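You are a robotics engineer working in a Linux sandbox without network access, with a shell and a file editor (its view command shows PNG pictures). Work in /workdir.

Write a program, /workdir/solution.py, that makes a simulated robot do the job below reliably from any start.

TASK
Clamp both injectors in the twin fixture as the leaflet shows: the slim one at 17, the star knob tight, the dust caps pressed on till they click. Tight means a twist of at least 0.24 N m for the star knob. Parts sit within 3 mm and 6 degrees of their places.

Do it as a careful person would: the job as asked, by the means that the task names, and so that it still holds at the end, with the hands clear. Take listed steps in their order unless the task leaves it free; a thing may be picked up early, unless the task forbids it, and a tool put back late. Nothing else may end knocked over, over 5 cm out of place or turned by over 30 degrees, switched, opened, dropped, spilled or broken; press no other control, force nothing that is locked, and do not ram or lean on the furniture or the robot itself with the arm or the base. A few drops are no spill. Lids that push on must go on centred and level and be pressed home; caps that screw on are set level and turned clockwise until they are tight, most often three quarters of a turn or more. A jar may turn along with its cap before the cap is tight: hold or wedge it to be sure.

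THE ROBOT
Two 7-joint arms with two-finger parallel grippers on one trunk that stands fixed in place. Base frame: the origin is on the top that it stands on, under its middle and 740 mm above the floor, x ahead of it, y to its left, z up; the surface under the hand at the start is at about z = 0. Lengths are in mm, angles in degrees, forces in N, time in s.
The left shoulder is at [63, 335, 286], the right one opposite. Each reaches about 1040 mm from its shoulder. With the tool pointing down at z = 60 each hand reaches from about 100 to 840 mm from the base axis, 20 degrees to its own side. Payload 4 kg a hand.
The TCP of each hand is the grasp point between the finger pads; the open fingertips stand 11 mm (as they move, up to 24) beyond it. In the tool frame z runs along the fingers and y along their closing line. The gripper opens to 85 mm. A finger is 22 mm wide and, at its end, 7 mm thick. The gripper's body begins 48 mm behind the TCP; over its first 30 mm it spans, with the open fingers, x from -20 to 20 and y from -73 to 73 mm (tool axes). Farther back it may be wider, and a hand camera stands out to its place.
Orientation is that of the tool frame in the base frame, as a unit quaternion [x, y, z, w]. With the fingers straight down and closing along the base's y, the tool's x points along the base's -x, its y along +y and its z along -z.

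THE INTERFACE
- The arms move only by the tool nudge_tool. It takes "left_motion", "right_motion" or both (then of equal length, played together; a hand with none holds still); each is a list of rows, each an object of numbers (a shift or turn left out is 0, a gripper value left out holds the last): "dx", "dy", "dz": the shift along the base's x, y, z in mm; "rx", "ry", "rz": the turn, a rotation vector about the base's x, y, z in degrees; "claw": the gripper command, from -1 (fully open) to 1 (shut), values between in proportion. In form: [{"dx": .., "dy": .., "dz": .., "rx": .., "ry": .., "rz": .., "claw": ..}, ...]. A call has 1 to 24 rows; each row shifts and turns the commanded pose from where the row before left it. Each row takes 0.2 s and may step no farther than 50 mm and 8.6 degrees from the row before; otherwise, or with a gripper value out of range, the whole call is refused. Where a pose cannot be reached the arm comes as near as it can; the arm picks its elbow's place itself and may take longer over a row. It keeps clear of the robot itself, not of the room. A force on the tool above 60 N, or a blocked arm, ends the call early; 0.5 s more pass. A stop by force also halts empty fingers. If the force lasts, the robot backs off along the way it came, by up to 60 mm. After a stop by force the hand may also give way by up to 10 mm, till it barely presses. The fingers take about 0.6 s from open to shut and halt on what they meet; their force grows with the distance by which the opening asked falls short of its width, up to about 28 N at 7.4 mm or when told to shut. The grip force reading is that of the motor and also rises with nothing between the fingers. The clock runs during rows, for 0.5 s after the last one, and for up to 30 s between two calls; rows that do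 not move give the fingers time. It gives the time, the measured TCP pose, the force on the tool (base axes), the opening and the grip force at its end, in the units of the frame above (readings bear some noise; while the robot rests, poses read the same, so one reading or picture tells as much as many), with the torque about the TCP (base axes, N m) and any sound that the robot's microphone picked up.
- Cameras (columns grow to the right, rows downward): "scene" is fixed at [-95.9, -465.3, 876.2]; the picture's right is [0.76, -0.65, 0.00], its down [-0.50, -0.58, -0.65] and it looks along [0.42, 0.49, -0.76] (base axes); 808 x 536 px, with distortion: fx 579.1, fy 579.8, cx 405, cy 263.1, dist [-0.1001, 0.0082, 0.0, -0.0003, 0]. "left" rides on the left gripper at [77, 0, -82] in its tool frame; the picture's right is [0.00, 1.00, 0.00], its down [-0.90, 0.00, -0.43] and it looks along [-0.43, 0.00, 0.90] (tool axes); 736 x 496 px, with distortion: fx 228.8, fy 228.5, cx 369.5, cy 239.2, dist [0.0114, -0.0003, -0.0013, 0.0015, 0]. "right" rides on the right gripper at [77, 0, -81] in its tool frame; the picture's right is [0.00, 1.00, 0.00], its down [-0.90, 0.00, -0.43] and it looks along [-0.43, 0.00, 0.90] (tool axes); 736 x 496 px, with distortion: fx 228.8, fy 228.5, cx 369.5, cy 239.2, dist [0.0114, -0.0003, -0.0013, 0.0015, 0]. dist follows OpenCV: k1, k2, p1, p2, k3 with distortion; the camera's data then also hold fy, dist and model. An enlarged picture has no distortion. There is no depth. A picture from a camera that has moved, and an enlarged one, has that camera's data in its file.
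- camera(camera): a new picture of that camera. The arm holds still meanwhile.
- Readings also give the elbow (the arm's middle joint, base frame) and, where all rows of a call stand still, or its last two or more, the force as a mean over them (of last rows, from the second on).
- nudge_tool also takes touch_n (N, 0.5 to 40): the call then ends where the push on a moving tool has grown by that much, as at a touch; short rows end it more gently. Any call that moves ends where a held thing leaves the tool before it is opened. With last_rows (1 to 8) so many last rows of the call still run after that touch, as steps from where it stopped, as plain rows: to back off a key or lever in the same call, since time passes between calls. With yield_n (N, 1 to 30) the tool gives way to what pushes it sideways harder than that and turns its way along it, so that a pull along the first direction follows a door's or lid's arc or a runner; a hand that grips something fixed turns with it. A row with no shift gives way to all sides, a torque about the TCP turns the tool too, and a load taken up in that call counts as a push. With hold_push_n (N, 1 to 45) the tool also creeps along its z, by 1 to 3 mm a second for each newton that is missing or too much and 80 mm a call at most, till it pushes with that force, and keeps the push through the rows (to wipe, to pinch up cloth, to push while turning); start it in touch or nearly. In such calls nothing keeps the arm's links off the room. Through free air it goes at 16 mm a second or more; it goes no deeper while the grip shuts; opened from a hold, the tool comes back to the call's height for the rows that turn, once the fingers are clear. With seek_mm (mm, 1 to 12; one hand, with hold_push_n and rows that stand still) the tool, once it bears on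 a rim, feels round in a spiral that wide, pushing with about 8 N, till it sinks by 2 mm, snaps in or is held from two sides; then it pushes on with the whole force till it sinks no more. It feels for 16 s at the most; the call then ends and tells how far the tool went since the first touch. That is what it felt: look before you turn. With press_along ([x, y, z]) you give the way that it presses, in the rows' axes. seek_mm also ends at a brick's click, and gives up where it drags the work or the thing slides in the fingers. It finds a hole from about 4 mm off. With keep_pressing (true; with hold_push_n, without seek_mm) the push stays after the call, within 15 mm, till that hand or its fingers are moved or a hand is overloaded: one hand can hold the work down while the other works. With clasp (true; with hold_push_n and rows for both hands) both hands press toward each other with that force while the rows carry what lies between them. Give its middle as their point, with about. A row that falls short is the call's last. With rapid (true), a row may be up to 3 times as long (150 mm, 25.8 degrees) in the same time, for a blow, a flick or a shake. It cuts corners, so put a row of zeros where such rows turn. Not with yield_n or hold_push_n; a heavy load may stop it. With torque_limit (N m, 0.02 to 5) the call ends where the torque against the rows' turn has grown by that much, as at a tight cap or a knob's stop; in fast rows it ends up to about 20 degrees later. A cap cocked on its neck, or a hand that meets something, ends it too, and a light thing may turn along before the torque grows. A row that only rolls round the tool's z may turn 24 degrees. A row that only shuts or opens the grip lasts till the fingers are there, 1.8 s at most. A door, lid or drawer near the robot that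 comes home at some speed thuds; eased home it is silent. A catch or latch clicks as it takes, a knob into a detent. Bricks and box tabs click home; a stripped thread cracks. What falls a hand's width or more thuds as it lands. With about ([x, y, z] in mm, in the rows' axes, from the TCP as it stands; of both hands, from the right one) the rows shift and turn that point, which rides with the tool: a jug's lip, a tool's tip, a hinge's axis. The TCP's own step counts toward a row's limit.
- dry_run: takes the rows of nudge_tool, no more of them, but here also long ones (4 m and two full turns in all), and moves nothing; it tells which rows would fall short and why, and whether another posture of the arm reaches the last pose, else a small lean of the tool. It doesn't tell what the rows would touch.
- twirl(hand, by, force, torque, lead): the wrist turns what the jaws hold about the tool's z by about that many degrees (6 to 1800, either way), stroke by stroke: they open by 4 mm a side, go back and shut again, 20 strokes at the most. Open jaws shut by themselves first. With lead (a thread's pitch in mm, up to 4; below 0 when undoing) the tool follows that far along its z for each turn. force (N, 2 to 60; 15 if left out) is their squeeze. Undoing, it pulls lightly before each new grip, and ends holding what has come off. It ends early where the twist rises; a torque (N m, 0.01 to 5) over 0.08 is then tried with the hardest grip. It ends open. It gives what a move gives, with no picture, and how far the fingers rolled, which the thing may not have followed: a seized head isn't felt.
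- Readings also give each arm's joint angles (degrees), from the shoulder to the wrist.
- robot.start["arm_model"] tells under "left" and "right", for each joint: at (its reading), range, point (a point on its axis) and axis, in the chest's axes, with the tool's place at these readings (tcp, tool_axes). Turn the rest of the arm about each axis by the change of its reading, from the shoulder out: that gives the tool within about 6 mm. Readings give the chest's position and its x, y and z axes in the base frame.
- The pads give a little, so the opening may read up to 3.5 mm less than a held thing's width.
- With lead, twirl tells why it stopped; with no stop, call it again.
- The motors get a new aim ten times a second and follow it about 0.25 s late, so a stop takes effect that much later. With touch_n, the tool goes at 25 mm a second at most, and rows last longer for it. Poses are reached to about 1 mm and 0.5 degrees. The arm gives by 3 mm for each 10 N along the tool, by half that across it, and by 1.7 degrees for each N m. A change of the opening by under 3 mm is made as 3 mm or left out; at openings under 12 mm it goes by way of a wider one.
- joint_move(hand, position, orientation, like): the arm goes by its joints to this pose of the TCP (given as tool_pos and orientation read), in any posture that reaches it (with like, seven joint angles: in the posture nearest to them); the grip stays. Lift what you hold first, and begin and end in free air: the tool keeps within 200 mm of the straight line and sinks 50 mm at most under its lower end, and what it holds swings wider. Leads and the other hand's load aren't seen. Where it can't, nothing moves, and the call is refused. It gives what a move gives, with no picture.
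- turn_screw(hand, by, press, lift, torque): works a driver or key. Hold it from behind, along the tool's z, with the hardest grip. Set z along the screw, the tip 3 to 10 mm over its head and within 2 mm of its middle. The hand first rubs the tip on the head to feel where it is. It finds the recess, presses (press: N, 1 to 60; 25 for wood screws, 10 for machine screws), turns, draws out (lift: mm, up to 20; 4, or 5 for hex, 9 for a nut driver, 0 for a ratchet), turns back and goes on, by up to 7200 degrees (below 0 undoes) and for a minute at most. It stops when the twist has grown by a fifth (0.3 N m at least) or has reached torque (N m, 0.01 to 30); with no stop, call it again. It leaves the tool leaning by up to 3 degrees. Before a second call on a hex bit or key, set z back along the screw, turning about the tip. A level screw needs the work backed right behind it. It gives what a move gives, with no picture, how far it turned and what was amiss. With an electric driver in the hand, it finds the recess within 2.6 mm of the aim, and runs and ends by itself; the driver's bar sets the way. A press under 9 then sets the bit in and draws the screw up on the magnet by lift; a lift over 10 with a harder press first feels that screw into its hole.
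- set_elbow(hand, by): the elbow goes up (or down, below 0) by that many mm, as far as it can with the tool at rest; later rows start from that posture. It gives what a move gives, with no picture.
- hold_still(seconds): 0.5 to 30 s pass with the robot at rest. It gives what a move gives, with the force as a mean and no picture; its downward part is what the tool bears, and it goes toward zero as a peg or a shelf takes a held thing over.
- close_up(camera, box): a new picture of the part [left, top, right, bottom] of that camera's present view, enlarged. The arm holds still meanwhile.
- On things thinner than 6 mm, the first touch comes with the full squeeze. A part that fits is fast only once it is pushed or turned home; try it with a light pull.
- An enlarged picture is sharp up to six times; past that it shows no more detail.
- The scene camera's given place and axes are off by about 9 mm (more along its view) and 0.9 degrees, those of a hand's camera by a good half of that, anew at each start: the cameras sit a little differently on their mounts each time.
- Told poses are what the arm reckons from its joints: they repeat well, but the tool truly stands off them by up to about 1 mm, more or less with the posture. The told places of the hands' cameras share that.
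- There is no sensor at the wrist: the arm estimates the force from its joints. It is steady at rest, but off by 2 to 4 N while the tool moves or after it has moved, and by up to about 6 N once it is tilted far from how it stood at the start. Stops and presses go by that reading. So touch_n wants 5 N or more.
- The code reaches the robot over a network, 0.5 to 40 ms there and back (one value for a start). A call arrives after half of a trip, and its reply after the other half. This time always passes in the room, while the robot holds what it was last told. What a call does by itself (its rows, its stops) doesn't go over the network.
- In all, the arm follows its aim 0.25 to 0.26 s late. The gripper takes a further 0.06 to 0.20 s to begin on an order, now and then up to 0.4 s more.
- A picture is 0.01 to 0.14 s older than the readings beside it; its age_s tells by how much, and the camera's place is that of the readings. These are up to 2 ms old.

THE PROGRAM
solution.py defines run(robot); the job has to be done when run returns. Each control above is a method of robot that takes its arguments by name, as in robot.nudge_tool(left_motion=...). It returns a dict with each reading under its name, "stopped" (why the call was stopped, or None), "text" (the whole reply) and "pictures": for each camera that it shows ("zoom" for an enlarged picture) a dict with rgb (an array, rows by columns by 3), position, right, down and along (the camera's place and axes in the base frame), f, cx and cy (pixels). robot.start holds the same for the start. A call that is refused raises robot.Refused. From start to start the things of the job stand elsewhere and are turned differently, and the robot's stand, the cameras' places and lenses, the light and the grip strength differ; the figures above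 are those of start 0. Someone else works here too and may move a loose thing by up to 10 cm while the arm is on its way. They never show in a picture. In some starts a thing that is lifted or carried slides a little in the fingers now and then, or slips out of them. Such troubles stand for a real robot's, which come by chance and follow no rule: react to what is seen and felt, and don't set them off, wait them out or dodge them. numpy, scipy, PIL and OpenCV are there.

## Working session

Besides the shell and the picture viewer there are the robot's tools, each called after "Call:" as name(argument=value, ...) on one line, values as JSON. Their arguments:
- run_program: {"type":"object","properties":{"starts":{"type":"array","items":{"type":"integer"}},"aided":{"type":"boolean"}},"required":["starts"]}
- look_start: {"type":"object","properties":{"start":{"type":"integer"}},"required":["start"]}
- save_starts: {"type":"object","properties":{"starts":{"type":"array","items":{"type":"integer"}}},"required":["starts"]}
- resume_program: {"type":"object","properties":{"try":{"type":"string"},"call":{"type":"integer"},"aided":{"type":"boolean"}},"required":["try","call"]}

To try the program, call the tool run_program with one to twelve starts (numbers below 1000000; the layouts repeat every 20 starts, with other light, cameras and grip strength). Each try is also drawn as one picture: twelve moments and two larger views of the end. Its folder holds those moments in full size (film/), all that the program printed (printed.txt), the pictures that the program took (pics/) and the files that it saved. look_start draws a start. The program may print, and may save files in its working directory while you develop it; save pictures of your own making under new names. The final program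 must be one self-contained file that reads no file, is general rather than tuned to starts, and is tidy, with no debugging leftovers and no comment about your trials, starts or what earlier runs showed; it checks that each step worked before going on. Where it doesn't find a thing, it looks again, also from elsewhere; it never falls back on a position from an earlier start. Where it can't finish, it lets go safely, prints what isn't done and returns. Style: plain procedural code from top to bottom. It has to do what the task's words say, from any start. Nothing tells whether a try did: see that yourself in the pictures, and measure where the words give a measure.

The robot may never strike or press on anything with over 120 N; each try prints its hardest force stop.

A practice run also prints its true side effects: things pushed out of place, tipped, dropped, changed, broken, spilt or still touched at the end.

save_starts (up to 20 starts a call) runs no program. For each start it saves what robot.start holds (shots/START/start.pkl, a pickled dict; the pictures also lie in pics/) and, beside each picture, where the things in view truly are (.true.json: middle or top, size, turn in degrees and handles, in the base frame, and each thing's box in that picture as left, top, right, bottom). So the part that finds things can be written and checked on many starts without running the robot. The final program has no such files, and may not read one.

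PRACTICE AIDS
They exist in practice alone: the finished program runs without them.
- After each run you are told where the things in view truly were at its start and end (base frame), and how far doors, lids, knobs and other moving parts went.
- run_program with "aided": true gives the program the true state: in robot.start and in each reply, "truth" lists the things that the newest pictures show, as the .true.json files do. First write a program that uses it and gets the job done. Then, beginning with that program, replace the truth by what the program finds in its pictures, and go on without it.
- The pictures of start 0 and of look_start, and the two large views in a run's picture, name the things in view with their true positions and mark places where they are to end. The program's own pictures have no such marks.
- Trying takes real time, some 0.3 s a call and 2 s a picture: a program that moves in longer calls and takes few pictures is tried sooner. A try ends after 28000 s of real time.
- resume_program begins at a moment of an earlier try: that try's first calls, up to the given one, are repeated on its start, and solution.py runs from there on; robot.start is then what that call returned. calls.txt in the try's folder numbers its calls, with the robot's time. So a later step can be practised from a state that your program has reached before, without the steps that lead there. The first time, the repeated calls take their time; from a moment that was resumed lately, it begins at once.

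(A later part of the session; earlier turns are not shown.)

```bash
cd /workdir && cat dev/hooks.py; echo ------; cat dev/drop.py; echo -----; cat dev/build.py; echo ----; cat dev/ed.py; echo ---; cat dev/vf.py; cat dev/lg.sh; cat dev/sm.py
```

```text
# ======================= DEV HOOKS
import pickle as _pk, time as _time, sys as _sys
np.set_printoptions(precision=2, suppress=True, linewidth=220)
_D = {'n': 0, 'calls': 0, 'job': None, 'log': open('log.txt', 'w')}
_STD = ('clock', 'tool_pos', 'orientation', 'contact_force', 'moment', 'width', 'grasp_force', 'joint angles', 'elbow', 'chest', 'joints allow', 'mean force', 'stops so far', 'truth', 'times; it has')
def _log(*a):
    j = _D['job']; print('%6.1f c%d' % (j['now']['clock'] if j else 0, _D['calls']), *a, file=_D['log']); _D['log'].flush()
class _Spy:
    def __init__(s, r): s._r = r; s.start = r.start; s.Refused = r.Refused
    def __getattr__(s, name):
        def f(**kw):
            _D['calls'] += 1
            try: r = getattr(s._r, name)(**kw)
            except s.Refused as e:
                _log('  REFUSED', name, str(e)[:300]); raise
            if r.get('truth'): _D['truth'] = r['truth']
            ex = [l[:330] for l in r['text'].split('\n') if l.strip() and not any(k in l.split(':')[0] for k in _STD)]
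            if ex and name != 'close_up' and 'every row is in reach' not in ex[0]: _log('  <' + name, _sys._getframe(2).f_code.co_name, ex)
            return r
        return f
def _slim(v): return {k: ({} if k == 'fields' else x) for k, x in v.items() if k not in ('log', 'depth')}
def _wrap(name, after=None, before=None):
    if name not in globals(): return
    f = globals()[name]
    def g(*a, **k):
        if before: before(*a, **k)
        r = f(*a, **k)
        if after: after(r, *a, **k)
        return r
    globals()[name] = g
_new_job = new_job
def new_job(robot):
    _D['job'] = _new_job(_Spy(robot)); _D['t0'] = _time.time(); return _D['job']
def _pic(v, job, hand, points=None):
    _D['n'] += 1; v['n'] = _D['n']; v['truth'] = _D.get('truth'); v['by'] = _sys._getframe(2).f_code.co_name; v['clock'] = job['now']['clock']
    _pk.dump(_slim(v), open('v%03d.pkl' % _D['n'], 'wb')); _D['view'] = v
_wrap('take_picture', _pic)
def _cal(r, job, hand, rough):
    p = job['fixture'].get(hand); L = job['lenses'][hand]
    _log('calib', hand, [v['n'] for v in r], 'bias', L['bias'], 'err', L['errors'][:6], round(L['errors'][6], 4), p and (p[0], round(heading(p[1][:, 0]), 2), [round(float(agreement([v], FIXTURE, p)[0]), 2) for v in r], [(refine([v], FIXTURE, p, (1, 1, 0, 0, 0, 0), .8)[0] - p[0])[:2] for v in r]))
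_wrap('calibrate', _cal)
def _state(job): return {k: x for k, x in job.items() if k not in ('robot', 'now')}
def _bear(r, job):
    _log('bearings', r and [v['n'] for v in r], {h: round(heading(p[1][:, 0])) for h, p in job['fixture'].items()}); _pk.dump(_state(job), open('bearings.pkl', 'wb'))
_wrap('get_bearings', _bear)
def _trav(r, job, hand, goal):
    if not r: _log('TRAVEL FAILED', hand, goal[0], tool_pose(job, hand)[0], job['now'][hand + '_joint angles'])
_wrap('travel', _trav)
_NAME={'spray chamber':'chamber','nozzle seat ring':'ring','narrow clamping sleeve':'narrow sleeve','wide clamping sleeve':'wide sleeve','slim injector':'slim injector','thick injector':'thick injector','clamp bridge':'bridge','clamp washer':'washer','inlet dust cap':'cap','star knob':'knob'}
_H={'chamber':60,'ring':10,'narrow sleeve':32,'wide sleeve':32,'slim injector':120,'thick injector':120,'bridge':10,'washer':4,'cap':16,'knob':30}
def _tr(kind, pose):
    c = to_world(pose, _H.get(kind, 0) / 2 * UP); T = _D.get('truth') or []
    T = T.get('things', []) if isinstance(T, dict) else T
    T = [t for t in T if _NAME.get(t['name']) == kind]
    if not T: return 'T-'
    t = min(T, key=lambda t: np.linalg.norm(c - t['centre']))
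    return 'Terr %s tilt %s' % ((c - t['centre']).round(1), t.get('tilt'))
_agreement = agreement
def agreement(views, shape, pose, screens=()):
    r = _agreement(views, shape, pose, screens); _D['agree'] = (round(float(r[0]), 2), r[1]); _D['pose'] = pose; _D['screens'] = screens
    return r
def _kindof(shape): return next((k for k, s in SHAPES.items() if s is shape), None)
def _keep(by, kind, pose, score):
    _D.setdefault('fits', []).append((_D['n'], by, kind, pose, (round(float(score), 2), 0), [(_kindof(a), b) for a, b in _D.get('screens', ())]))
    _pk.dump(_D['fits'], open('fits.pkl', 'wb'))
def _lean(pose): return round(float(lean_of(pose)), 1)
def _fr(r, view, kind, pose, span, screens, settled=True): _D.setdefault('fr', []).append(r)
_wrap('fit_resting', _fr)
def _ms0(*a, **k): _D['fr'] = []
def _ms(r, job, hand, thing, span, least=0.42):
    score, pose = best_of(_D['fr']); pose = thing['pose'] if r else pose; _keep('measure_resting', thing['kind'], pose, score)
    _log('  standing v%d' % _D['n'], thing['kind'], r, (round(float(score), 2), 0), pose[0], 'lean', _lean(pose), _tr(thing['kind'], pose), _sys._getframe(2).f_code.co_name)
_wrap('measure_resting', _ms, _ms0)
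def _mh0(view, thing): _D['ih'] = thing['in_hand']; _pk.dump(thing, open('ih%03d.pkl' % view['n'], 'wb'))
def _mh(r, view, thing):
    ih = compose(inverse(view['tool']), _D['pose']); c = _H[thing['kind']] / 2 * UP; _keep('measure_held', thing['kind'], _D['pose'], _D['agree'][0])
    _log('  held v%d' % view['n'], r, _D['agree'], 'slid', to_world(ih, c) - to_world(_D['ih'], c), 'rot', turn_vector(ih[1] @ _D['ih'][1].T), _tr(thing['kind'], _D['pose']), 'w', view['width'])
_wrap('measure_held', _mh, _mh0)
def _mt(r, job, view, thing, place): _log('  target', _D['agree'], (r[0] - seat_pose(job, view['hand'], thing['kind'], place)[0])[:2])
_wrap('measure_target', _mt)
def _is(r, job, hand, thing, place):
    _keep('is_seated', thing['kind'], _D['pose'], _D['agree'][0])
    _log('  seated v%d' % _D['n'], r, _D['agree'], _D['pose'][0] - seat_pose(job, hand, thing['kind'], place)[0], _lean(_D['pose']), _tr(thing['kind'], _D['pose']))
_wrap('is_seated', _is)
def _t0(*a, **k): _D['cpu'] = _time.process_time()
def _cpu(): return 'cpu %.1f' % (_time.process_time() - _D['cpu'])
def _ff(r, view, kind, point, span, leans, screens, settled):
    _keep('examine', kind, r[1], r[0]); _log('  examine v%d' % _D['n'], kind, point.round(), round(float(r[0]), 2), middle_of(kind, r[1]).round(), 'lean', _lean(r[1]), _tr(kind, r[1]), _cpu())
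_wrap('fit_fallen', _ff, _t0)
def _su0(job, view, lost): _pk.dump((_state(job), lost), open('lost_v%03d.pkl' % view['n'], 'wb'))
def _su(r, job, view, lost): _log('  suspects v%d' % view['n'], view['hand'], [p.round().astype(int).tolist() for p in r], _tr(lost['kind'], (np.zeros(3), LEVEL)))
_wrap('suspects', _su, _su0)
def _la(r, job, lost):
    t = job['things'][-1]; _log(' look_again', lost['kind'], lost['looks'], 'NOT FOUND' if any(l is lost for l in job['lost']) else (t['pose'][0].round(), _lean(t['pose']), t.get('seated')))
    if _time.time() - _D['t0'] > 900: raise SystemExit('dev time limit')
_wrap('look_again', _la)
def _lo(r, job, thing, near): _log(' LOSE', thing['kind'], np.round(near), _sys._getframe(3).f_code.co_name)
_wrap('lose', _lo)
def _sd(r, job, hand, end, target): _log(' set_down', target[0].round(), _lean(target), 'still held' if job['held'] else '')
_wrap('set_down', _sd)
def _pl0(job, thing, place): _t0(); _pk.dump((_state(job), thing['kind'], place), open('state_c%d.pkl' % _D['calls'], 'wb'))
def _pl(r, job, thing, place): _log(' plan', r and (r['hand'], 'cost', round(float(r['cost'])), 'pick', arm_coordinates(r['hand'], r['pick']).round().astype(int).tolist(), 'grip', [r['grip'][k] for k in ('at', 'spare', 'lift', 'endwise')], 'end', arm_coordinates(r['hand'], r['end']).round().astype(int).tolist(), r['target'] and ('TO', r['target'][0].round().tolist(), _lean(r['target']))), _cpu())
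_wrap('plan_carry', _pl, _pl0)
def _pp(r, job, thing): _log(' PUSH', r and (r[0], r[1][0].round(), r[2][0].round(), arm_coordinates(r[0], r[1]).round()), _cpu())
_wrap('plan_push', _pp, _t0)
def _pu(r, job, plan, thing): _log(' pick', r, 'w', opening(job, plan['hand']), job['now'][plan['hand'] + '_grasp_force'], np.round(job['now'][plan['hand'] + '_joint angles']).astype(int).tolist())
_wrap('pick_up', _pu)
def _gl(r, job, hand, goal, step=30, **o):
    if o and job['held']: _log('  push', o, r, 'foot', round(held_pose(job, hand)[0][2], 1), 'xy', (tool_pose(job, hand)[0] - goal[0])[:2], 'F', job['now'][hand + '_contact_force'], 'w', opening(job, hand))
_wrap('glide', _gl)
def _st0(job, kind, place):
    _log('STEP', kind, place, 'real %d' % (_time.time() - _D['t0'])); _pk.dump((_state(job), kind, place), open('state_c%d.pkl' % _D['calls'], 'wb'))
def _st(r, job, kind, place):
    if not r: _log('STEP FAILED', kind, place)
_wrap('do_step', _st, _st0)
def _sp(r, job, views, wanted):
    missing = [k for k in set(wanted) if count_of(job, k) < list(wanted).count(k)]
    _log('spot', [v['n'] for v in views], 'missing', missing, [(t['kind'], t['pose'][0][:2].round().astype(int).tolist()) for t in job['things'] if len(wanted) > 1 or t['kind'] in wanted])
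_wrap('spot_things', _sp)
_FRESH = {}
------

# ---- forced drops (dev only)
import random as _rnd
_DROP = {'done': set(), 'rng': None}
_travel0 = travel
def travel(job, hand, goal):
    held = job['held']
    if _DROP['rng'] is None: _DROP['rng'] = _rnd.Random(int(job['fixture'].get('left', [[0]])[0][0] * 1000) + 1) if job['fixture'] else None
    if held and _sys._getframe(1).f_code.co_name == 'fit_part' and held['kind'] not in _DROP['done']:
        _DROP['done'].add(held['kind'])
        if held['kind'] in _KINDS and _DROP['rng'].random() < _CHANCE:
            start = tool_pose(job, hand); way = way_across(job, hand, start, goal); share = _DROP['rng'].uniform(*_SHARE)
            way = way[:max(2, int(len(way) * share))]
            across = thinned(way[0], [pose for a, b in zip(way, way[1:]) for pose in straight(a, b, 15)], 45, 8.3)
            rows = motion_rows(start, straight(start, way[0], 35) + way[:1] + across)
            rows[max(0, len(rows) - 2)]['claw'] = float(np.clip(1 - 2 * (held['width'] + 8) / 85, -1, 1))
            for first in range(0, len(rows), 24): job['now'] = job['robot'].nudge_tool(**{hand + '_motion': rows[first:first + 24]})
            job['now'] = job['robot'].hold_still(seconds=0.5)
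            _log('FORCED DROP', held['kind'], round(share, 2), held_pose(job, hand)[0].round())
            return False
    return _travel0(job, hand, goal)
_KINDS, _CHANCE, _SHARE = set(PARTS), 0.4, (0.05, 0.9)
-----
import glob,sys,ast,base64,pickle,zlib
src=''.join(open(f).read() for f in sorted(glob.glob('/workdir/dev/src/[a-z]_*.py')))
args=sys.argv[1:]
if 'final' not in args:
    src+=open('/workdir/dev/hooks.py').read()
    if args and args[0]=='resume':
        run,call=args[1:3]; args=args[3:]
        blob=base64.b64encode(zlib.compress(open('/workdir/runs/%s/state_c%s.pkl'%(run,call),'rb').read())).decode()
        src+='''
import base64 as _b64, zlib as _zl
def _restore(robot):
    st, kind, place = _pk.loads(_zl.decompress(_b64.b64decode(%r)))
    job = dict(_FRESH, robot=_Spy(robot), now=robot.start); job.update(st); _D['job'] = job; _D['t0'] = _time.time(); _D['calls'] = %s
    return job, list(STEPS[STEPS.index((kind, place)):])
def run(robot):
    job, left = _restore(robot)
    work_through(job, left)
    print('left', left)
'''%(blob,call)
    for f in args: src+='\n'+open(f).read()
ast.parse(src); open('/workdir/solution.py','w').write(src); print(len(src.split('\n')),'lines')
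----
def sub(f,a,b,n=1):
    p='/workdir/dev/'+(f if '/' in f else 'src/'+f); s=open(p).read(); assert a in s,(f,a); open(p,'w').write(s.replace(a,b) if n==0 else s.replace(a,b,n))
def between(f,a,b,new):
    p='/workdir/dev/'+(f if '/' in f else 'src/'+f); s=open(p).read(); i=s.index(a); j=s.index(b,i) if b else len(s); open(p,'w').write(s[:i]+new+s[j:])
def append(f,new):
    p='/workdir/dev/'+(f if '/' in f else 'src/'+f); open(p,'a').write(new)
---
# usage: vf.py RUN n1 n2 ...  -> overlays of the logged fits on those views
exec(open('/workdir/dev/vt.py').read())
d=glob.glob('/workdir/runs/'+sys.argv[1]+'*')[0]
fits=pickle.load(open(d+'/fits.pkl','rb')); ims=[]
for n in map(int,sys.argv[2:]):
    v=lv(d,n); F=list({f[1]:f for f in fits if f[0]==n}.values())
    im=v['rgb'][:,:,::-1].copy()
    for f in F:
        e=outline(v,SHAPES[f[2]],f[3],[(SHAPES[a],b) for a,b in f[5] if a])
        if len(e):
            for p in project(v,to_world(f[3],e[:,:3])): cv2.circle(im,(int(p[0]*16),int(p[1]*16)),14,(0,255,0) if f[1]!='measure_target' else (255,0,255),-1,cv2.LINE_AA,4)
    cv2.putText(im,'v%d %s'%(n,[(f[2],f[4][0]) for f in F]),(4,16),0,.5,(255,0,0),1)
    ims.append(im)
sheet(ims,min(2,len(ims)))
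#!/bin/bash
# lg.sh RUN [from-line-regex]
f=$(ls -d /workdir/runs/$1*)/log.txt
grep -v -e calib -e bearings -e 'changed by as much as was asked' $f | sed -n "/${2:-STEP}/,\$p" | sed -e 's/^ *//; s/  */ /g; s/\[ /[/g; s/ \]/]/g' | cut -c1-${3:-170}
# anomalies only
import sys,glob,re,numpy as np
def arr(s): return np.array([float(x) for x in s.replace(',',' ').split()])
for pat in sys.argv[1:]:
  for d in sorted(glob.glob('/workdir/runs/'+pat+'*')):
    out=[];step='';npush=0;last=''
    try: L=open(d+'/log.txt').read().split('\n')
    except: continue
    for l in L:
        if not l.strip(): continue
        t=l.split(); c=t[1]; b=' '.join(t[2:]); last=t[0]
        b=b.replace('[ ','[').replace(' ]',']')
        def say(x): out.append('  %s %s: %s'%(c,step,x[:200]))
        if b.startswith('STEP FAILED'): say(b)
        elif b.startswith('STEP'): step=re.sub(r' real.*','',b[5:]).replace('.0',''); npush=0
        elif b.startswith('calib'):
            if 'None' in b: say(b)
        elif b.startswith('spot'):
            if 'missing []' not in b or step: say(b)
        elif b.startswith('plan'):
            m=re.search(r"'cost', (\d+)",b)
            if not m or int(m[1])>55 or 'TO' in b or float(b.split()[-1])>8: say(b.replace("'",""))
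        elif b.startswith('standing'):
            m=re.search(r'(True|False) \(([\d.-]+)',b); e=re.search(r'Terr \[(.*?)\]',b)
            if 'find_lost' in b and m[1]=='False': continue
            if m[1]=='False' or float(m[2])<.55 or (e and abs(arr(e[1])).max()>2.4): say(b)
        elif b.startswith('held'):
            m=re.search(r'(True|False) \(([\d.-]+).*slid \[(.*?)\] rot \[(.*?)\]',b); e=re.search(r'Terr \[(.*?)\]',b)
            if m[1]=='False' or float(m[2])<.52 or abs(arr(m[3])).max()>2 or abs(arr(m[4])).max()>2.5 or (e and abs(arr(e[1])).max()>2.4): say(b)
        elif b.startswith('target'):
            m=re.search(r'\(([\d.-]+), (\d+)\) \[(.*?)\]',b)
            if float(m[1])<.5 or abs(arr(m[3])).max()>1.4: say(b)
        elif b.startswith('push'):
            if "14" in b[:22]: say(b)
        elif b.startswith('seated'):
            m=re.search(r'(True|False) \(([\d.-]+), \d+\) \[(.*?)\]',b)
            if m[1]=='False' or float(m[2])<.5 or abs(arr(m[3])).max()>2: say(b)
        elif b.startswith('pick'):
            if 'False' in b: say(b)
        elif b.startswith('<'):
            if ('changed by as much' in b and 'heard' not in b) or ('snap' in b and step.startswith('cap')) or 'fingers rolled: 720' in b: continue
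            if 'twirl' in b and 'torque asked' in b: continue
            say(b.replace("the force on the tool changed by as much as was asked; the commanded pose now lies on the row's line, as far along as the tool got","TOUCH"))
        elif b.startswith('bearings'):
            if 'None' in b: say(b)
        else: say(b)
    print(d.split('/')[-1],last); print('\n'.join(out))
```

```bash
cd /workdir && python3 dev/sm.py 020_start65 | cut -c1-230 | grep -n "washer" | head -60; ls runs/020_start65 | head -80 | tr '\n' ' '
```

```text
26:  c366 washer 0: <nudge_tool fit_part ['heard: thud']
27:  c367 washer 0: FORCED DROP washer 0.63 [291. -58. 182.]
28:  c367 washer 0: LOSE washer [291. -58. 184.] fit_part
29:  c372 washer 0: standing v80 washer False (0.23, 0) [335.31 -4.5 132.37] lean 0.5 Terr [47.3 47.5 124.4] tilt 0 find_in_place
30:  c375 washer 0: suspects v81 right [[277, -54, 0]] Terr [-288. 52. -8.] tilt 0
31:  c378 washer 0: examine v82 washer [277. -54. 0.] 0.81 [288. -53. 2.] lean 0.0 Terr [-0.3 -0.7 -8.] tilt 0 cpu 0.2
32:  c378 washer 0: look_again washer 1 (array([288., -53., -0.]), 0.0, None)
33:  c378 washer 0: plan None cpu 1.1
34:  c378 washer 0: PUSH None cpu 0.0
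35:  c378 washer 0: LOSE washer [288. -53. 2.] do_step
36:  c381 washer 0: standing v83 washer False (0.23, 0) [335.7 -4.21 132.76] lean 0.4 Terr [47.7 47.8 124.8] tilt 0 find_in_place
37:  c384 washer 0: standing v84 washer True (0.84, 0) [287.02 -53.52 0.02] lean 0.0 Terr [-1. -1.5 -8.] tilt 0 find_in_place
38:  c384 washer 0: look_again washer 1 (array([287., -54., 0.]), 0.0, None)
39:  c384 washer 0: plan None cpu 1.1
40:  c384 washer 0: PUSH None cpu 0.0
41:  c384 washer 0: LOSE washer [287. -54. 2.] do_step
42:  c387 washer 0: standing v85 washer False (0.27, 0) [335.43 -4.56 132.7] lean 0.6 Terr [47.4 47.4 124.7] tilt 0 find_in_place
43:  c390 washer 0: standing v86 washer True (0.85, 0) [287.16 -52.9 0.07] lean 0.0 Terr [-0.8 -0.9 -7.9] tilt 0 find_in_place
44:  c390 washer 0: look_again washer 1 (array([287., -53., 0.]), 0.0, None)
45:  c390 washer 0: plan None cpu 1.1
46:  c390 washer 0: PUSH None cpu 0.0
47:  c390 washer 0: LOSE washer [287. -53. 2.] do_step
48:  c393 washer 0: standing v87 washer False (0.25, 0) [335.31 -4.79 132.06] lean 1.2 Terr [47.3 47.2 124.1] tilt 0 find_in_place
49:  c396 washer 0: standing v88 washer True (0.81, 0) [287.26 -52.91 0.14] lean 0.0 Terr [-0.7 -0.9 -7.9] tilt 0 find_in_place
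50:  c396 washer 0: look_again washer 1 (array([287., -53., 0.]), 0.0, None)
51:  c396 washer 0: STEP FAILED washer 0.0
bearings.pkl calls.txt film film.png fits.pkl ih029.pkl ih033.pkl ih041.pkl ih045.pkl ih052.pkl ih061.pkl ih064.pkl ih068.pkl ih072.pkl ih076.pkl log.txt lost_v025.pkl lost_v037.pkl lost_v057.pkl lost_v081.pkl pics printed.txt solution.py state_c104.pkl state_c122.pkl state_c144.pkl state_c165.pkl state_c185.pkl state_c202.pkl state_c222.pkl state_c244.pkl state_c264.pkl state_c288.pkl state_c313.pkl state_c333.pkl state_c356.pkl state_c378.pkl state_c384.pkl state_c390.pkl state_c59.pkl state_c86.pkl v001.pkl v002.pkl v003.pkl v004.pkl v005.pkl v006.pkl v007.pkl v008.pkl v009.pkl v010.pkl v011.pkl v012.pkl v013.pkl v014.pkl v015.pkl v016.pkl v017.pkl v018.pkl v019.pkl v020.pkl v021.pkl v022.pkl v023.pkl v024.pkl v025.pkl v026.pkl v027.pkl v028.pkl v029.pkl v030.pkl v031.pkl v032.pkl v033.pkl v034.pkl v035.pkl v036.pkl v037.pkl v038.pkl v039.pkl 
```

```bash
cd /workdir && cat dev/vt.py; python3 dev/vf.py 020_start65 82 84
```

```text
import sys,pickle,glob,time
src=''.join(open(f).read() for f in sorted(glob.glob('/workdir/dev/src/[a-z]_*.py')))
exec(compile(src,'core','exec'))
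np.set_printoptions(precision=2,suppress=True,linewidth=200)
def oldview(f,X=None,fs=0):
    q=pickle.load(open(f,'rb')); p=q['pictures']['zoom']; h=q['hand']; r=q['r']
    A=np.array([p['right'],p['down'],p['along']]).T; u,_,vt=np.linalg.svd(A); A=u@vt
    cam=(np.array(p['position']),A)
    if X is not None: cam=compose(cam,(np.array(X[:3]),turn(*X[3:])))
    v=dict(rgb=p['rgb'],log=np.log(cv2.GaussianBlur(p['rgb'].astype(np.float32),(0,0),0.8)+25),camera=cam,f=p['f']*(1+fs),centre=np.array([p['cx'],p['cy']]),fields={},
       tool=(np.array(r[h+'_tool_pos']),Rot_(r[h+'_orientation'])),r=r,side=h)
    v['depth']=hand_depth(v,v['tool'],r[h+'_width']); return v
def Rot_(q): return Rotation.from_quat(q).as_matrix()
def overlay(view,items,screens=(),crop=None,zoom=1,text=''):
    im=(255*(view['rgb']/255)**.75).astype(np.uint8)[:,:,::-1].copy()
    if zoom!=1: im=cv2.resize(im,None,fx=zoom,fy=zoom,interpolation=cv2.INTER_CUBIC)
    for k,(shape,pose) in enumerate(items):
        e=outline(view,shape,pose,screens)
        if not len(e): continue
        for u in (project(view,to_world(pose,e[:,:3]))+.5)*zoom-.5: cv2.circle(im,(int(u[0]*16),int(u[1]*16)),16,[(0,255,0),(255,0,255),(255,255,0)][k%3],-1,cv2.LINE_AA,4)
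    if crop is not None:
        u=project(view,np.array(crop[0],float))*zoom; s=crop[1]*scale_at(view,np.array(crop[0],float))*zoom
        im=cv2.warpAffine(im,np.array([[1,0,s-u[0]],[0,1,s-u[1]]],float)*(crop[2]/2/s),(crop[2],crop[2]),flags=cv2.INTER_AREA)
    im=np.ascontiguousarray(im[::-1,::-1]); cv2.putText(im,text,(4,16),0,.5,(255,0,255),1,cv2.LINE_AA)
    return im
def sheet(ims,cols,name='/workdir/pics/m1.png'):
    ims=list(ims)
    while len(ims)%cols: ims.append(0*ims[0])
    cv2.imwrite(name,np.vstack([np.hstack(ims[i:i+cols]) for i in range(0,len(ims),cols)]))
XL=[2.8,-1.07,-5.29,-0.07,-0.13,-0.35]
NAME={'spray chamber':'chamber','nozzle seat ring':'ring','narrow clamping sleeve':'narrow sleeve','wide clamping sleeve':'wide sleeve','slim injector':'slim injector','thick injector':'thick injector','clamp bridge':'bridge','clamp washer':'washer','inlet dust cap':'cap','star knob':'knob'}
def truth(n):
    import json
    out=[]
    for f in glob.glob(f'/workdir/shots/{n%20}/pics/*.true.json'):
        for t in json.load(open(f))['things']:
            if not any(o['name']==t['name'] and o['centre']==t['centre'] for o in out): out.append(t)
    return out
def sviews(n):
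    d=glob.glob(f'/workdir/runs/01[23]_start{n}')[0]
    return [oldview(f'{d}/s{k}.pkl') for k in range(7)]
def lv(d,n,lenses=None):
    d=d if '/' in d else glob.glob(f'/workdir/runs/{d}*')[0]
    v=pickle.load(open(f'{d}/v{n:03d}.pkl','rb')); v['log']=np.log(cv2.GaussianBlur(v['rgb'].astype(np.float32),(0,0),0.8)+25)
    if lenses: correct_view(v,lenses[v['hand']])
    v['depth']=hand_depth(v,v['tool'],v['width']); return v
```

View /workdir/pics/m1.png

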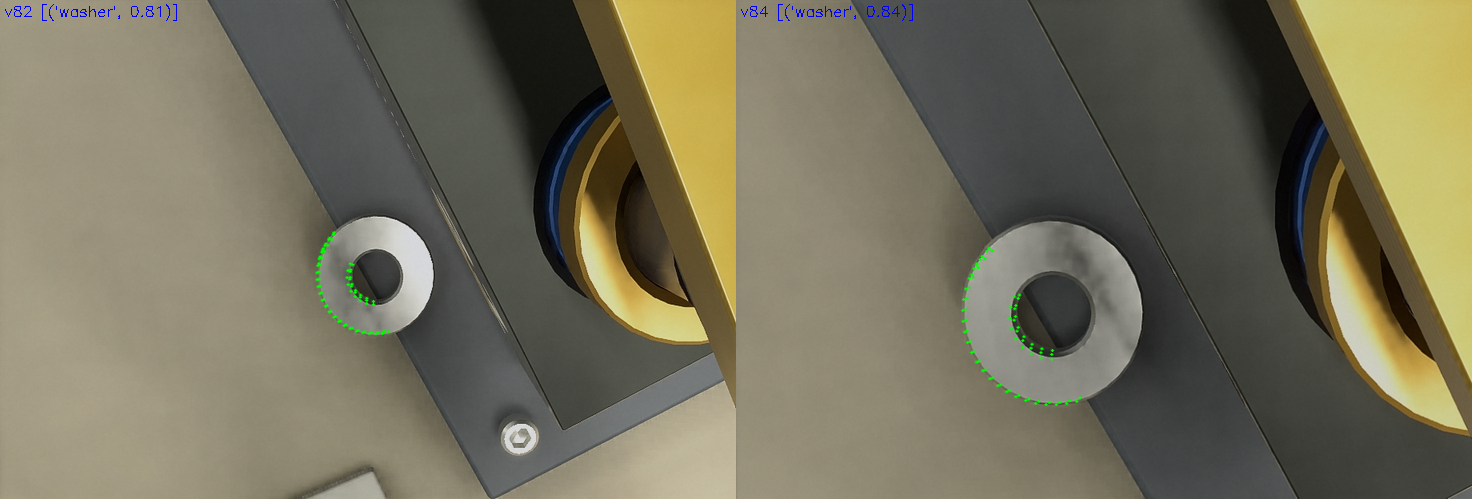

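```bash
cd /workdir && tail -12 runs/020_start64/log.txt | cut -c1-420; tail -8 runs/020_start64/calls.txt | cut -c1-500; tail -20 runs/020_start64/printed.txt | cut -c1-200
```

```text
 755.7 c448  pick True w 25.6 40.5 [77, 42, 45, 115, 134, -42, -25]
 759.9 c450 FORCED DROP washer 0.81 [336. 169. 181.]
 759.9 c450  LOSE washer [336. 169. 183.] fit_part
 765.4 c455   standing v93 washer False (0.23, 0) [335.95 194.42 131.96] lean 0.7 Terr [-8.1 16.4 -1. ] tilt 180 find_in_place
 765.4 c455  look_again washer 1 NOT FOUND
 765.4 c456   standing v94 washer False (0.25, 0) [335.81 194.43 132.41] lean 0.3 Terr [-8.2 16.4 -0.6] tilt 180 find_in_place
 768.5 c459   suspects v95 left [[363, 436, 1]] Terr [-344. -178. -133.] tilt 180
 772.4 c462   examine v96 washer [363. 436.   1.] 0.2 [348. 418.  54.] lean 0.0 Terr [  3.7 240.5 -81. ] tilt 180 cpu 0.1
 772.4 c462   examine v96 washer [363. 436.   1.] 0.42 [343. 416.  58.] lean 18.0 Terr [ -1.5 237.8 -77.4] tilt 180 cpu 0.7
 772.4 c463   <dry_run go_to_look ["left hand would fall short: row 10, 11 (row 10: the arm would meet the robot's body; short by 16.0 mm and 2.0 degrees; another posture of the arm reaches the last pose)"]
 772.4 c464   <dry_run go_to_look ['left hand would fall short: row 10, 11 (row 10: joint 6, 7 at its end (1 is at the shoulder); short by 80.0 mm and 3.0 degrees; another posture of the arm reaches the last pose)']
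 778.1 c466   REFUSED joint_move it found no way there; nothing moved
458 768.5 s nudge_tool
459 768.5 s close_up
460 768.7 s dry_run
461 772.4 s nudge_tool
462 772.4 s close_up
463 773.3 s dry_run
464 773.4 s dry_run
465 778.1 s nudge_tool
  File "solution.py", line 784, in make_way_for
    park(job, "right" if hand == "left" else "left")
    ~~~~^^^^^^^^^^^^^^^^^^^^^^^^^^^^^^^^^^^^^^^^^^^^
  File "solution.py", line 779, in park
    take_posture(job, hand, PARKED[hand])
    ~~~~~~~~~~~~^^^^^^^^^^^^^^^^^^^^^^^^^
  File "solution.py", line 662, in take_posture
    job["now"] = job["robot"].joint_move(hand=hand, position=pose[0].tolist(), like=like.tolist(),
                 ~~~~~~~~~~~~~~~~~~~~~~~^^^^^^^^^^^^^^^^^^^^^^^^^^^^^^^^^^^^^^^^^^^^^^^^^^^^^^^^^^
                                         orientation=Rotation.from_matrix(pose[1]).as_quat().tolist())
                                         ^^^^^^^^^^^^^^^^^^^^^^^^^^^^^^^^^^^^^^^^^^^^^^^^^^^^^^^^^^^^^
  File "solution.py", line 1838, in f
    try: r = getattr(s._r, name)(**kw)
             ~~~~~~~~~~~~~~~~~~~^^^^^^
           ~~~~~~~~~~~~^^
Refused: it found no way there; nothing moved
```

```bash
cd /workdir && python3 dev/vf.py 020_start64 93 56 57 60 && for r in 60 63; do python3 dev/sm.py 020_start$r | cut -c1-200 | grep -v dry_run; done
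```

```text
020_start60 1225.9
  c126 ring -52: plan (left, cost, 33, pick, [275, 30, 29, 190, -23, 0], grip, [14, 16, 0, False], end, [276, -49, 29, 159, -23, 0], (TO, [198.0, 240.0, 0.0], 0.0)) cpu 0.6
  c143 ring -52: set_down [198. 240. 0.] 0.0
  c205 wide sleeve -52: FORCED DROP wide sleeve 0.88 [310. -30. 95.]
  c205 wide sleeve -52: LOSE wide sleeve [310. -30. 111.] fit_part
  c210 wide sleeve -52: standing v47 wide sleeve False (0.0, 0) [335.63 -6.64 54.66] lean 0.6 Terr [238.7 122.5 54.7] tilt 180 find_in_place
  c213 wide sleeve -52: suspects v48 right [[104, -128, 16]] Terr [-97. 129. 0.] tilt 180
  c216 wide sleeve -52: examine v49 wide sleeve [104. -128. 16.] 0.9 [99. -128. 16.] lean 180.0 Terr [1.6 1.1 -0.4] tilt 180 cpu 0.6
  c216 wide sleeve -52: look_again wide sleeve 1 (array([99., -128., 32.]), 180.0, None)
  c221 wide sleeve -52: plan (right, cost, 99, pick, [281, 46, 28, 134, -29, 0], grip, [26, 16, 0, False], end, [283, 130, 24, 30, 61, 0], (TO, [129.0, -205.0, 17.0], 90.0)) cpu 2.3
  c238 wide sleeve -52: set_down [129. -205. 17.] 90.0
  c239 wide sleeve -52: plan (right, cost, 23, pick, [327, 6, 26, 334, 50, 0], grip, [26, 16, 0, False], end, [289, 47, 36, 143, -40, 0], (TO, [54.0, -156.0, 0.0], 0.0)) cpu 0.2
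  c241 wide sleeve -52: <nudge_tool travel ["right hand out of reach, approached as far as the arm can: row 14 (row 14: the arm would meet the robot's body; short by 8.0 mm and 3.0 degrees)"]
  c242 wide sleeve -52: <nudge_tool travel ['right hand out of reach, approached as far as the arm can: row 1 (row 1: joint 4 at its end (1 is at the shoulder); short by 9.0 mm and 2.0 degrees)']
  c242 wide sleeve -52: TRAVEL FAILED right [162.67 -216.81 85.79] [254.9 94.5 154.2] [-59.6, -46.2, -119.8, 145.0, 9.0, -43.8, -49.2]
  c242 wide sleeve -52: pick False w 51.1 0.1 [-60, -46, -120, 145, 9, -44, -49]
  c251 wide sleeve -52: plan (right, cost, -11, pick, [272, 11, 28, 149, -35, 0], grip, [26, 16, 0, False], end, [274, 55, 30, 115, -22, 0], (TO, [75.0, -81.0, 13.0], 77.0)) cpu 2.1
  c268 wide sleeve -52: set_down [75. -81. 13.] 77.0
  c309 slim injector 52: <nudge_tool fit_part ['heard: thud']
  c310 slim injector 52: FORCED DROP slim injector 0.36 [310. 295. 158.]
  c310 slim injector 52: LOSE slim injector [309. 296. 218.] fit_part
  c315 slim injector 52: suspects v62 left [[148, 139, 8]] Terr [-151. -138. 49.] tilt 87
  c319 slim injector 52: examine v63 slim injector [148. 139. 8.] 0.49 [150. 139. 11.] lean 88.2 Terr [-0.7 1.5 -0.1] tilt 87 cpu 1.2
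  c327 slim injector 52: suspects v64 right [[158, 140, 9], [51, 36, 10]] Terr [-151. -138. 49.] tilt 87
  c330 slim injector 52: examine v65 slim injector [51. 36. 10.] 0.21 [32. 32. 11.] lean 88.1 Terr [-118.5 -106. -0.1] tilt 87 cpu 1.1
  c330 slim injector 52: look_again slim injector 1 NOT FOUND
  c333 slim injector 52: suspects v66 right [[153, 140, 8]] Terr [-151. -138. 49.] tilt 87
  c336 slim injector 52: examine v67 slim injector [153. 140. 8.] 0.52 [152. 140. 11.] lean 88.3 Terr [0.9 1.7 -0.4] tilt 87 cpu 1.0
  c336 slim injector 52: look_again slim injector 2 (array([200., 104., 9.]), 88.3, None)
  c350 slim injector 52: plan (left, cost, 3, pick, [280, -57, 29, 201, -17, 0], grip, [79, 16, 0, False], end, [341, -2, 29, 282, -17, 0], (TO, [404.0, 299.0, 9.0], 88.0)) cpu 4.7
  c354 slim injector 52: standing v68 slim injector False (0.31, 0) [196.92 104.66 8.83] lean 88.6 Terr [-2.5 2.1 -0.7] tilt 87 pick_up
  c354 slim injector 52: LOSE slim injector [152. 140. 11.] g
  c354 slim injector 52: pick False w 38.9 0.1 [18, 34, -54, 134, 26, 43, -56]
  c358 slim injector 52: look_again slim injector 1 (array([199., 103., 8.]), 88.7, None)
  c370 slim injector 52: plan (right, cost, 14, pick, [436, 62, 29, 261, 30, 0], grip, [79, 16, 0, False], end, [466, 89, 30, 41, 31, 0], (TO, [123.0, 70.0, 9.0], 88.0)) cpu 5.8
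  c374 slim injector 52: standing v70 slim injector True (0.49, 0) [200.28 103.4 7.99] lean 89.0 Terr [1.2 1.3 -1.9] tilt 87 pick_up
  c386 slim injector 52: set_down [123. 70. 9.] 88.0
  c392 slim injector 52: standing v73 slim injector True (0.47, 0) [125.07 72.98 8.99] lean 88.3 Terr [-0.3 0.1 -0.3] tilt 87 pick_up
  c395 slim injector 52: standing v74 slim injector True (0.52, 0) [125.18 72.2 9.02] lean 88.0 Terr [-0.2 -0.7 0.1] tilt 87 pick_up
  c400 slim injector 52: target (0.91, 224) [-0.89 -2.28]
  c406 slim injector 52: seated v76 True (0.51, 178) [-1.29 -1.16 2.85] 0.3 Terr [-1.6 -0.6 1.8] tilt 0
  c423 thick injector -52: <nudge_tool travel ['heard: thud', 'stopped in row 7 (left hand): the held thing left the tool; the commanded pose is now the measured one']
  c423 thick injector -52: TRAVEL FAILED left [334.29 -6.43 229.43] [324.7 131.3 302.1] [-18.2, 11.8, -65.0, 101.6, 11.3, 73.8, 37.0]
  c423 thick injector -52: LOSE thick injector [325. 131. 247.] fit_part
  c428 thick injector -52: suspects v79 left [[261, 261, 10]] Terr [-256. -264. 49.] tilt 89
  c431 thick injector -52: examine v80 thick injector [261. 261. 10.] 0.53 [255. 265. 11.] lean 88.4 Terr [-0.6 0.8 0.4] tilt 89 cpu 1.4
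  c431 thick injector -52: examine v80 thick injector [261. 261. 10.] 0.47 [256. 265. 16.] lean 81.3 Terr [-0.5 1.3 5.1] tilt 89 cpu 8.7
  c431 thick injector -52: look_again thick injector 1 (array([313., 249., 10.]), 88.4, None)
  c432 thick injector -52: plan (left, cost, 1, pick, [258, -18, 29, 182, -17, 0], grip, [103, 16, 0, False], end, [389, 25, 30, 245, -17, 0], (TO, [414.0, 498.0, 10.0], 88.0)) cpu 6.1
  c435 thick injector -52: standing v81 thick injector False (0.4, 0) [313.01 246.91 9.65] lean 88.4 Terr [-0.7 -0.8 0.3] tilt 89 pick_up
  c435 thick injector -52: LOSE thick injector [255. 265. 11.] g
  c435 thick injector -52: pick False w 29.5 0.0 [-31, 44, -72, 138, 43, 54, -60]
  c436 thick injector -52: standing v82 thick injector False (0.48, 0) [313.13 247.76 9.57] lean 88.4 Terr [-0.5 0.2 0.3] tilt 89 find_in_place
  c440 thick injector -52: suspects v83 left [[260, 263, 8]] Terr [-256. -264. 49.] tilt 89
  c443 thick injector -52: examine v84 thick injector [260. 263. 8.] 0.52 [255. 264. 12.] lean 88.2 Terr [-0.7 0.3 0.6] tilt 89 cpu 1.4
  c443 thick injector -52: examine v84 thick injector [260. 263. 8.] 0.44 [255. 265. 15.] lean 82.8 Terr [-1. 1.2 3.9] tilt 89 cpu 8.8
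  c443 thick injector -52: look_again thick injector 1 (array([313., 247., 10.]), 88.2, None)
  c446 thick injector -52: plan (right, cost, 10, pick, [625, 74, 26, 90, 0, 0], grip, [79, 16, 0, False], end, [437, 80, 27, 230, 0, 0], (TO, [87.0, 160.0, 10.0], 88.0)) cpu 6.5
  c450 thick injector -52: standing v85 thick injector False (0.38, 0) [314.21 247.12 9.72] lean 88.0 Terr [0.7 0.2 0.8] tilt 89 pick_up
  c450 thick injector -52: LOSE thick injector [255. 264. 12.] g
  c450 thick injector -52: pick False w 39.2 0.0 [62, 58, -28, 60, 26, 68, -105]
  c454 thick injector -52: look_again thick injector 1 (array([314., 248., 9.]), 89.1, None)
  c455 thick injector -52: plan (right, cost, -2, pick, [628, 79, 28, 265, -10, 0], grip, [79, 16, 0, False], end, [485, 74, 30, 126, -9, 0], (TO, [70.0, 94.0, 10.0], 88.0)) cpu 5.4
  c467 thick injector -52: <nudge_tool travel ['stopped in row 24 (right hand): the held thing left the tool; the commanded pose is now the measured one']
  c467 thick injector -52: TRAVEL FAILED right [145.79 121.19 64.91] [145.5 121.6 99.6] [50.3, 44.6, -39.8, 94.3, 23.2, 55.6, -76.6]
  c467 thick injector -52: LOSE thick injector [125. 114. 82.] set_down
  c468 thick injector -52: set_down [70. 94. 10.] 88.0
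  c472 thick injector -52: suspects v89 right [[114, 91, 9], [30, -204, 9]] Terr [-115. -92. 49.] tilt 89
  c475 thick injector -52: examine v90 thick injector [114. 91. 9.] 0.61 [115. 93. 11.] lean 88.8 Terr [0. 1.2 0.] tilt 89 cpu 1.1
  c475 thick injector -52: look_again thick injector 1 (array([64., 61., 10.]), 88.8, None)
020_start63 953.4
  c113 ring 52: <nudge_tool fit_part ['heard: thud']
  c114 ring 52: FORCED DROP ring 0.54 [355. 238. 108.]
  c114 ring 52: LOSE ring [355. 238. 113.] fit_part
  c119 ring 52: suspects v32 left [[358, 266, 4]] Terr [-360. -266. 0.] tilt 0
  c123 ring 52: examine v33 ring [358. 266. 4.] 0.9 [360. 266. 5.] lean 0.0 Terr [-0.5 0.2 -0.3] tilt 0 cpu 0.4
  c123 ring 52: look_again ring 1 (array([360., 266., -0.]), 0.0, None)
  c170 narrow sleeve 52: <nudge_tool fit_part ['heard: thud']
  c171 narrow sleeve 52: FORCED DROP narrow sleeve 0.7 [247. 46. 115.]
  c171 narrow sleeve 52: LOSE narrow sleeve [247. 46. 131.] fit_part
  c176 narrow sleeve 52: suspects v44 left [[241, 47, 15]] Terr [-243. -46. 0.] tilt 0
  c179 narrow sleeve 52: examine v45 narrow sleeve [241. 47. 15.] 0.97 [243. 46. 15.] lean 0.0 Terr [-0.3 0.4 -0.6] tilt 0 cpu 0.9
  c179 narrow sleeve 52: look_again narrow sleeve 1 (array([243., 46., -1.]), 0.0, None)
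  c216 wide sleeve -52: FORCED DROP wide sleeve 0.81 [349. -69. 103.]
  c216 wide sleeve -52: LOSE wide sleeve [349. -69. 119.] fit_part
  c221 wide sleeve -52: standing v52 wide sleeve False (0.0, 0) [334.64 -55.1 52.84] lean 1.2 Terr [-176.2 38.6 52.8] tilt 76 find_in_place
  c224 wide sleeve -52: suspects v53 left [[512, -94, 15]] Terr [-511. 94. 0.] tilt 76
  c227 wide sleeve -52: examine v54 wide sleeve [512. -94. 15.] 0.8 [512. -93. 16.] lean 76.7 Terr [0.6 0.7 0.1] tilt 76 cpu 2.2
  c227 wide sleeve -52: look_again wide sleeve 1 (array([510., -78., 12.]), 76.7, None)
  c231 wide sleeve -52: plan (right, cost, 26, pick, [285, 50, 25, 134, 56, 0], grip, [16.0, 16, 0, True], end, [436, 76, 25, 124, 56, 0], (TO, [409.0, 201.0, 12.0], 76.7)) cpu 1.7
  c249 wide sleeve -52: set_down [409. 201. 12.] 76.7
  c331 bridge 0: FORCED DROP bridge 0.34 [422. -177. 102.]
  c331 bridge 0: LOSE bridge [422. -177. 107.] fit_part
  c336 bridge 0: suspects v72 right [[428, -190, 4]] Terr [-427. 188. -7.] tilt 11
  c339 bridge 0: examine v73 bridge [428. -190. 4.] 0.88 [427. -187. 5.] lean 0.0 Terr [-0.3 1. -6.8] tilt 11 cpu 1.9
  c339 bridge 0: look_again bridge 1 (array([427., -187., 0.]), 0.0, None)
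  c340 bridge 0: plan (right, cost, 114, pick, [394, 21, 30, 133, 0, 0], grip, [7, 9, 3.5, False], end, [426, 50, 152, 220, 0, 0], None) cpu 0.1
  c343 bridge 0: standing v74 bridge True (0.7, 0) [425.95 -186.1 0.54] lean 0.0 Terr [-1. 1.9 -6.5] tilt 11 pick_up
  c346 bridge 0: standing v75 bridge True (0.54, 0) [424.38 -186. 0.35] lean 0.0 Terr [-2.6 2. -6.6] tilt 11 pick_up
  c351 bridge 0: held v76 True (0.62, 248) slid [1.31 -0.59 -4.28] rot [0.04 0.32 -0.09] Terr [-0.6 -1.1 -1.4] tilt 10 w 29.1
  c355 bridge 0: push {'touch_n': 14.0} False foot 144.8 xy [-0.14 -0.6] F [-1.0, 0.3, -6.2] w 28.0
  c357 bridge 0: held v77 True (0.85, 245) slid [2.28 0.43 -3.65] rot [-0.02 -3.42 0.05] Terr [0.2 0.7 -0.1] tilt 3 w 28.0
  c380 washer 0: <nudge_tool fit_part ['heard: thud']
  c381 washer 0: FORCED DROP washer 0.73 [351. -68. 180.]
  c381 washer 0: LOSE washer [351. -68. 182.] fit_part
  c386 washer 0: standing v82 washer False (0.25, 0) [334.17 -4.53 132.29] lean 0.3 Terr [-27.8 139.5 132.3] tilt 180 find_in_place
  c389 washer 0: suspects v83 right [[361, -144, 2]] Terr [-362. 144. 0.] tilt 180
  c392 washer 0: examine v84 washer [361. -144. 2.] 0.94 [362. -144. 2.] lean 0.0 Terr [0.1 0.3 -0.2] tilt 180 cpu 0.2
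  c392 washer 0: look_again washer 1 (array([362., -144., -0.]), 0.0, None)
```

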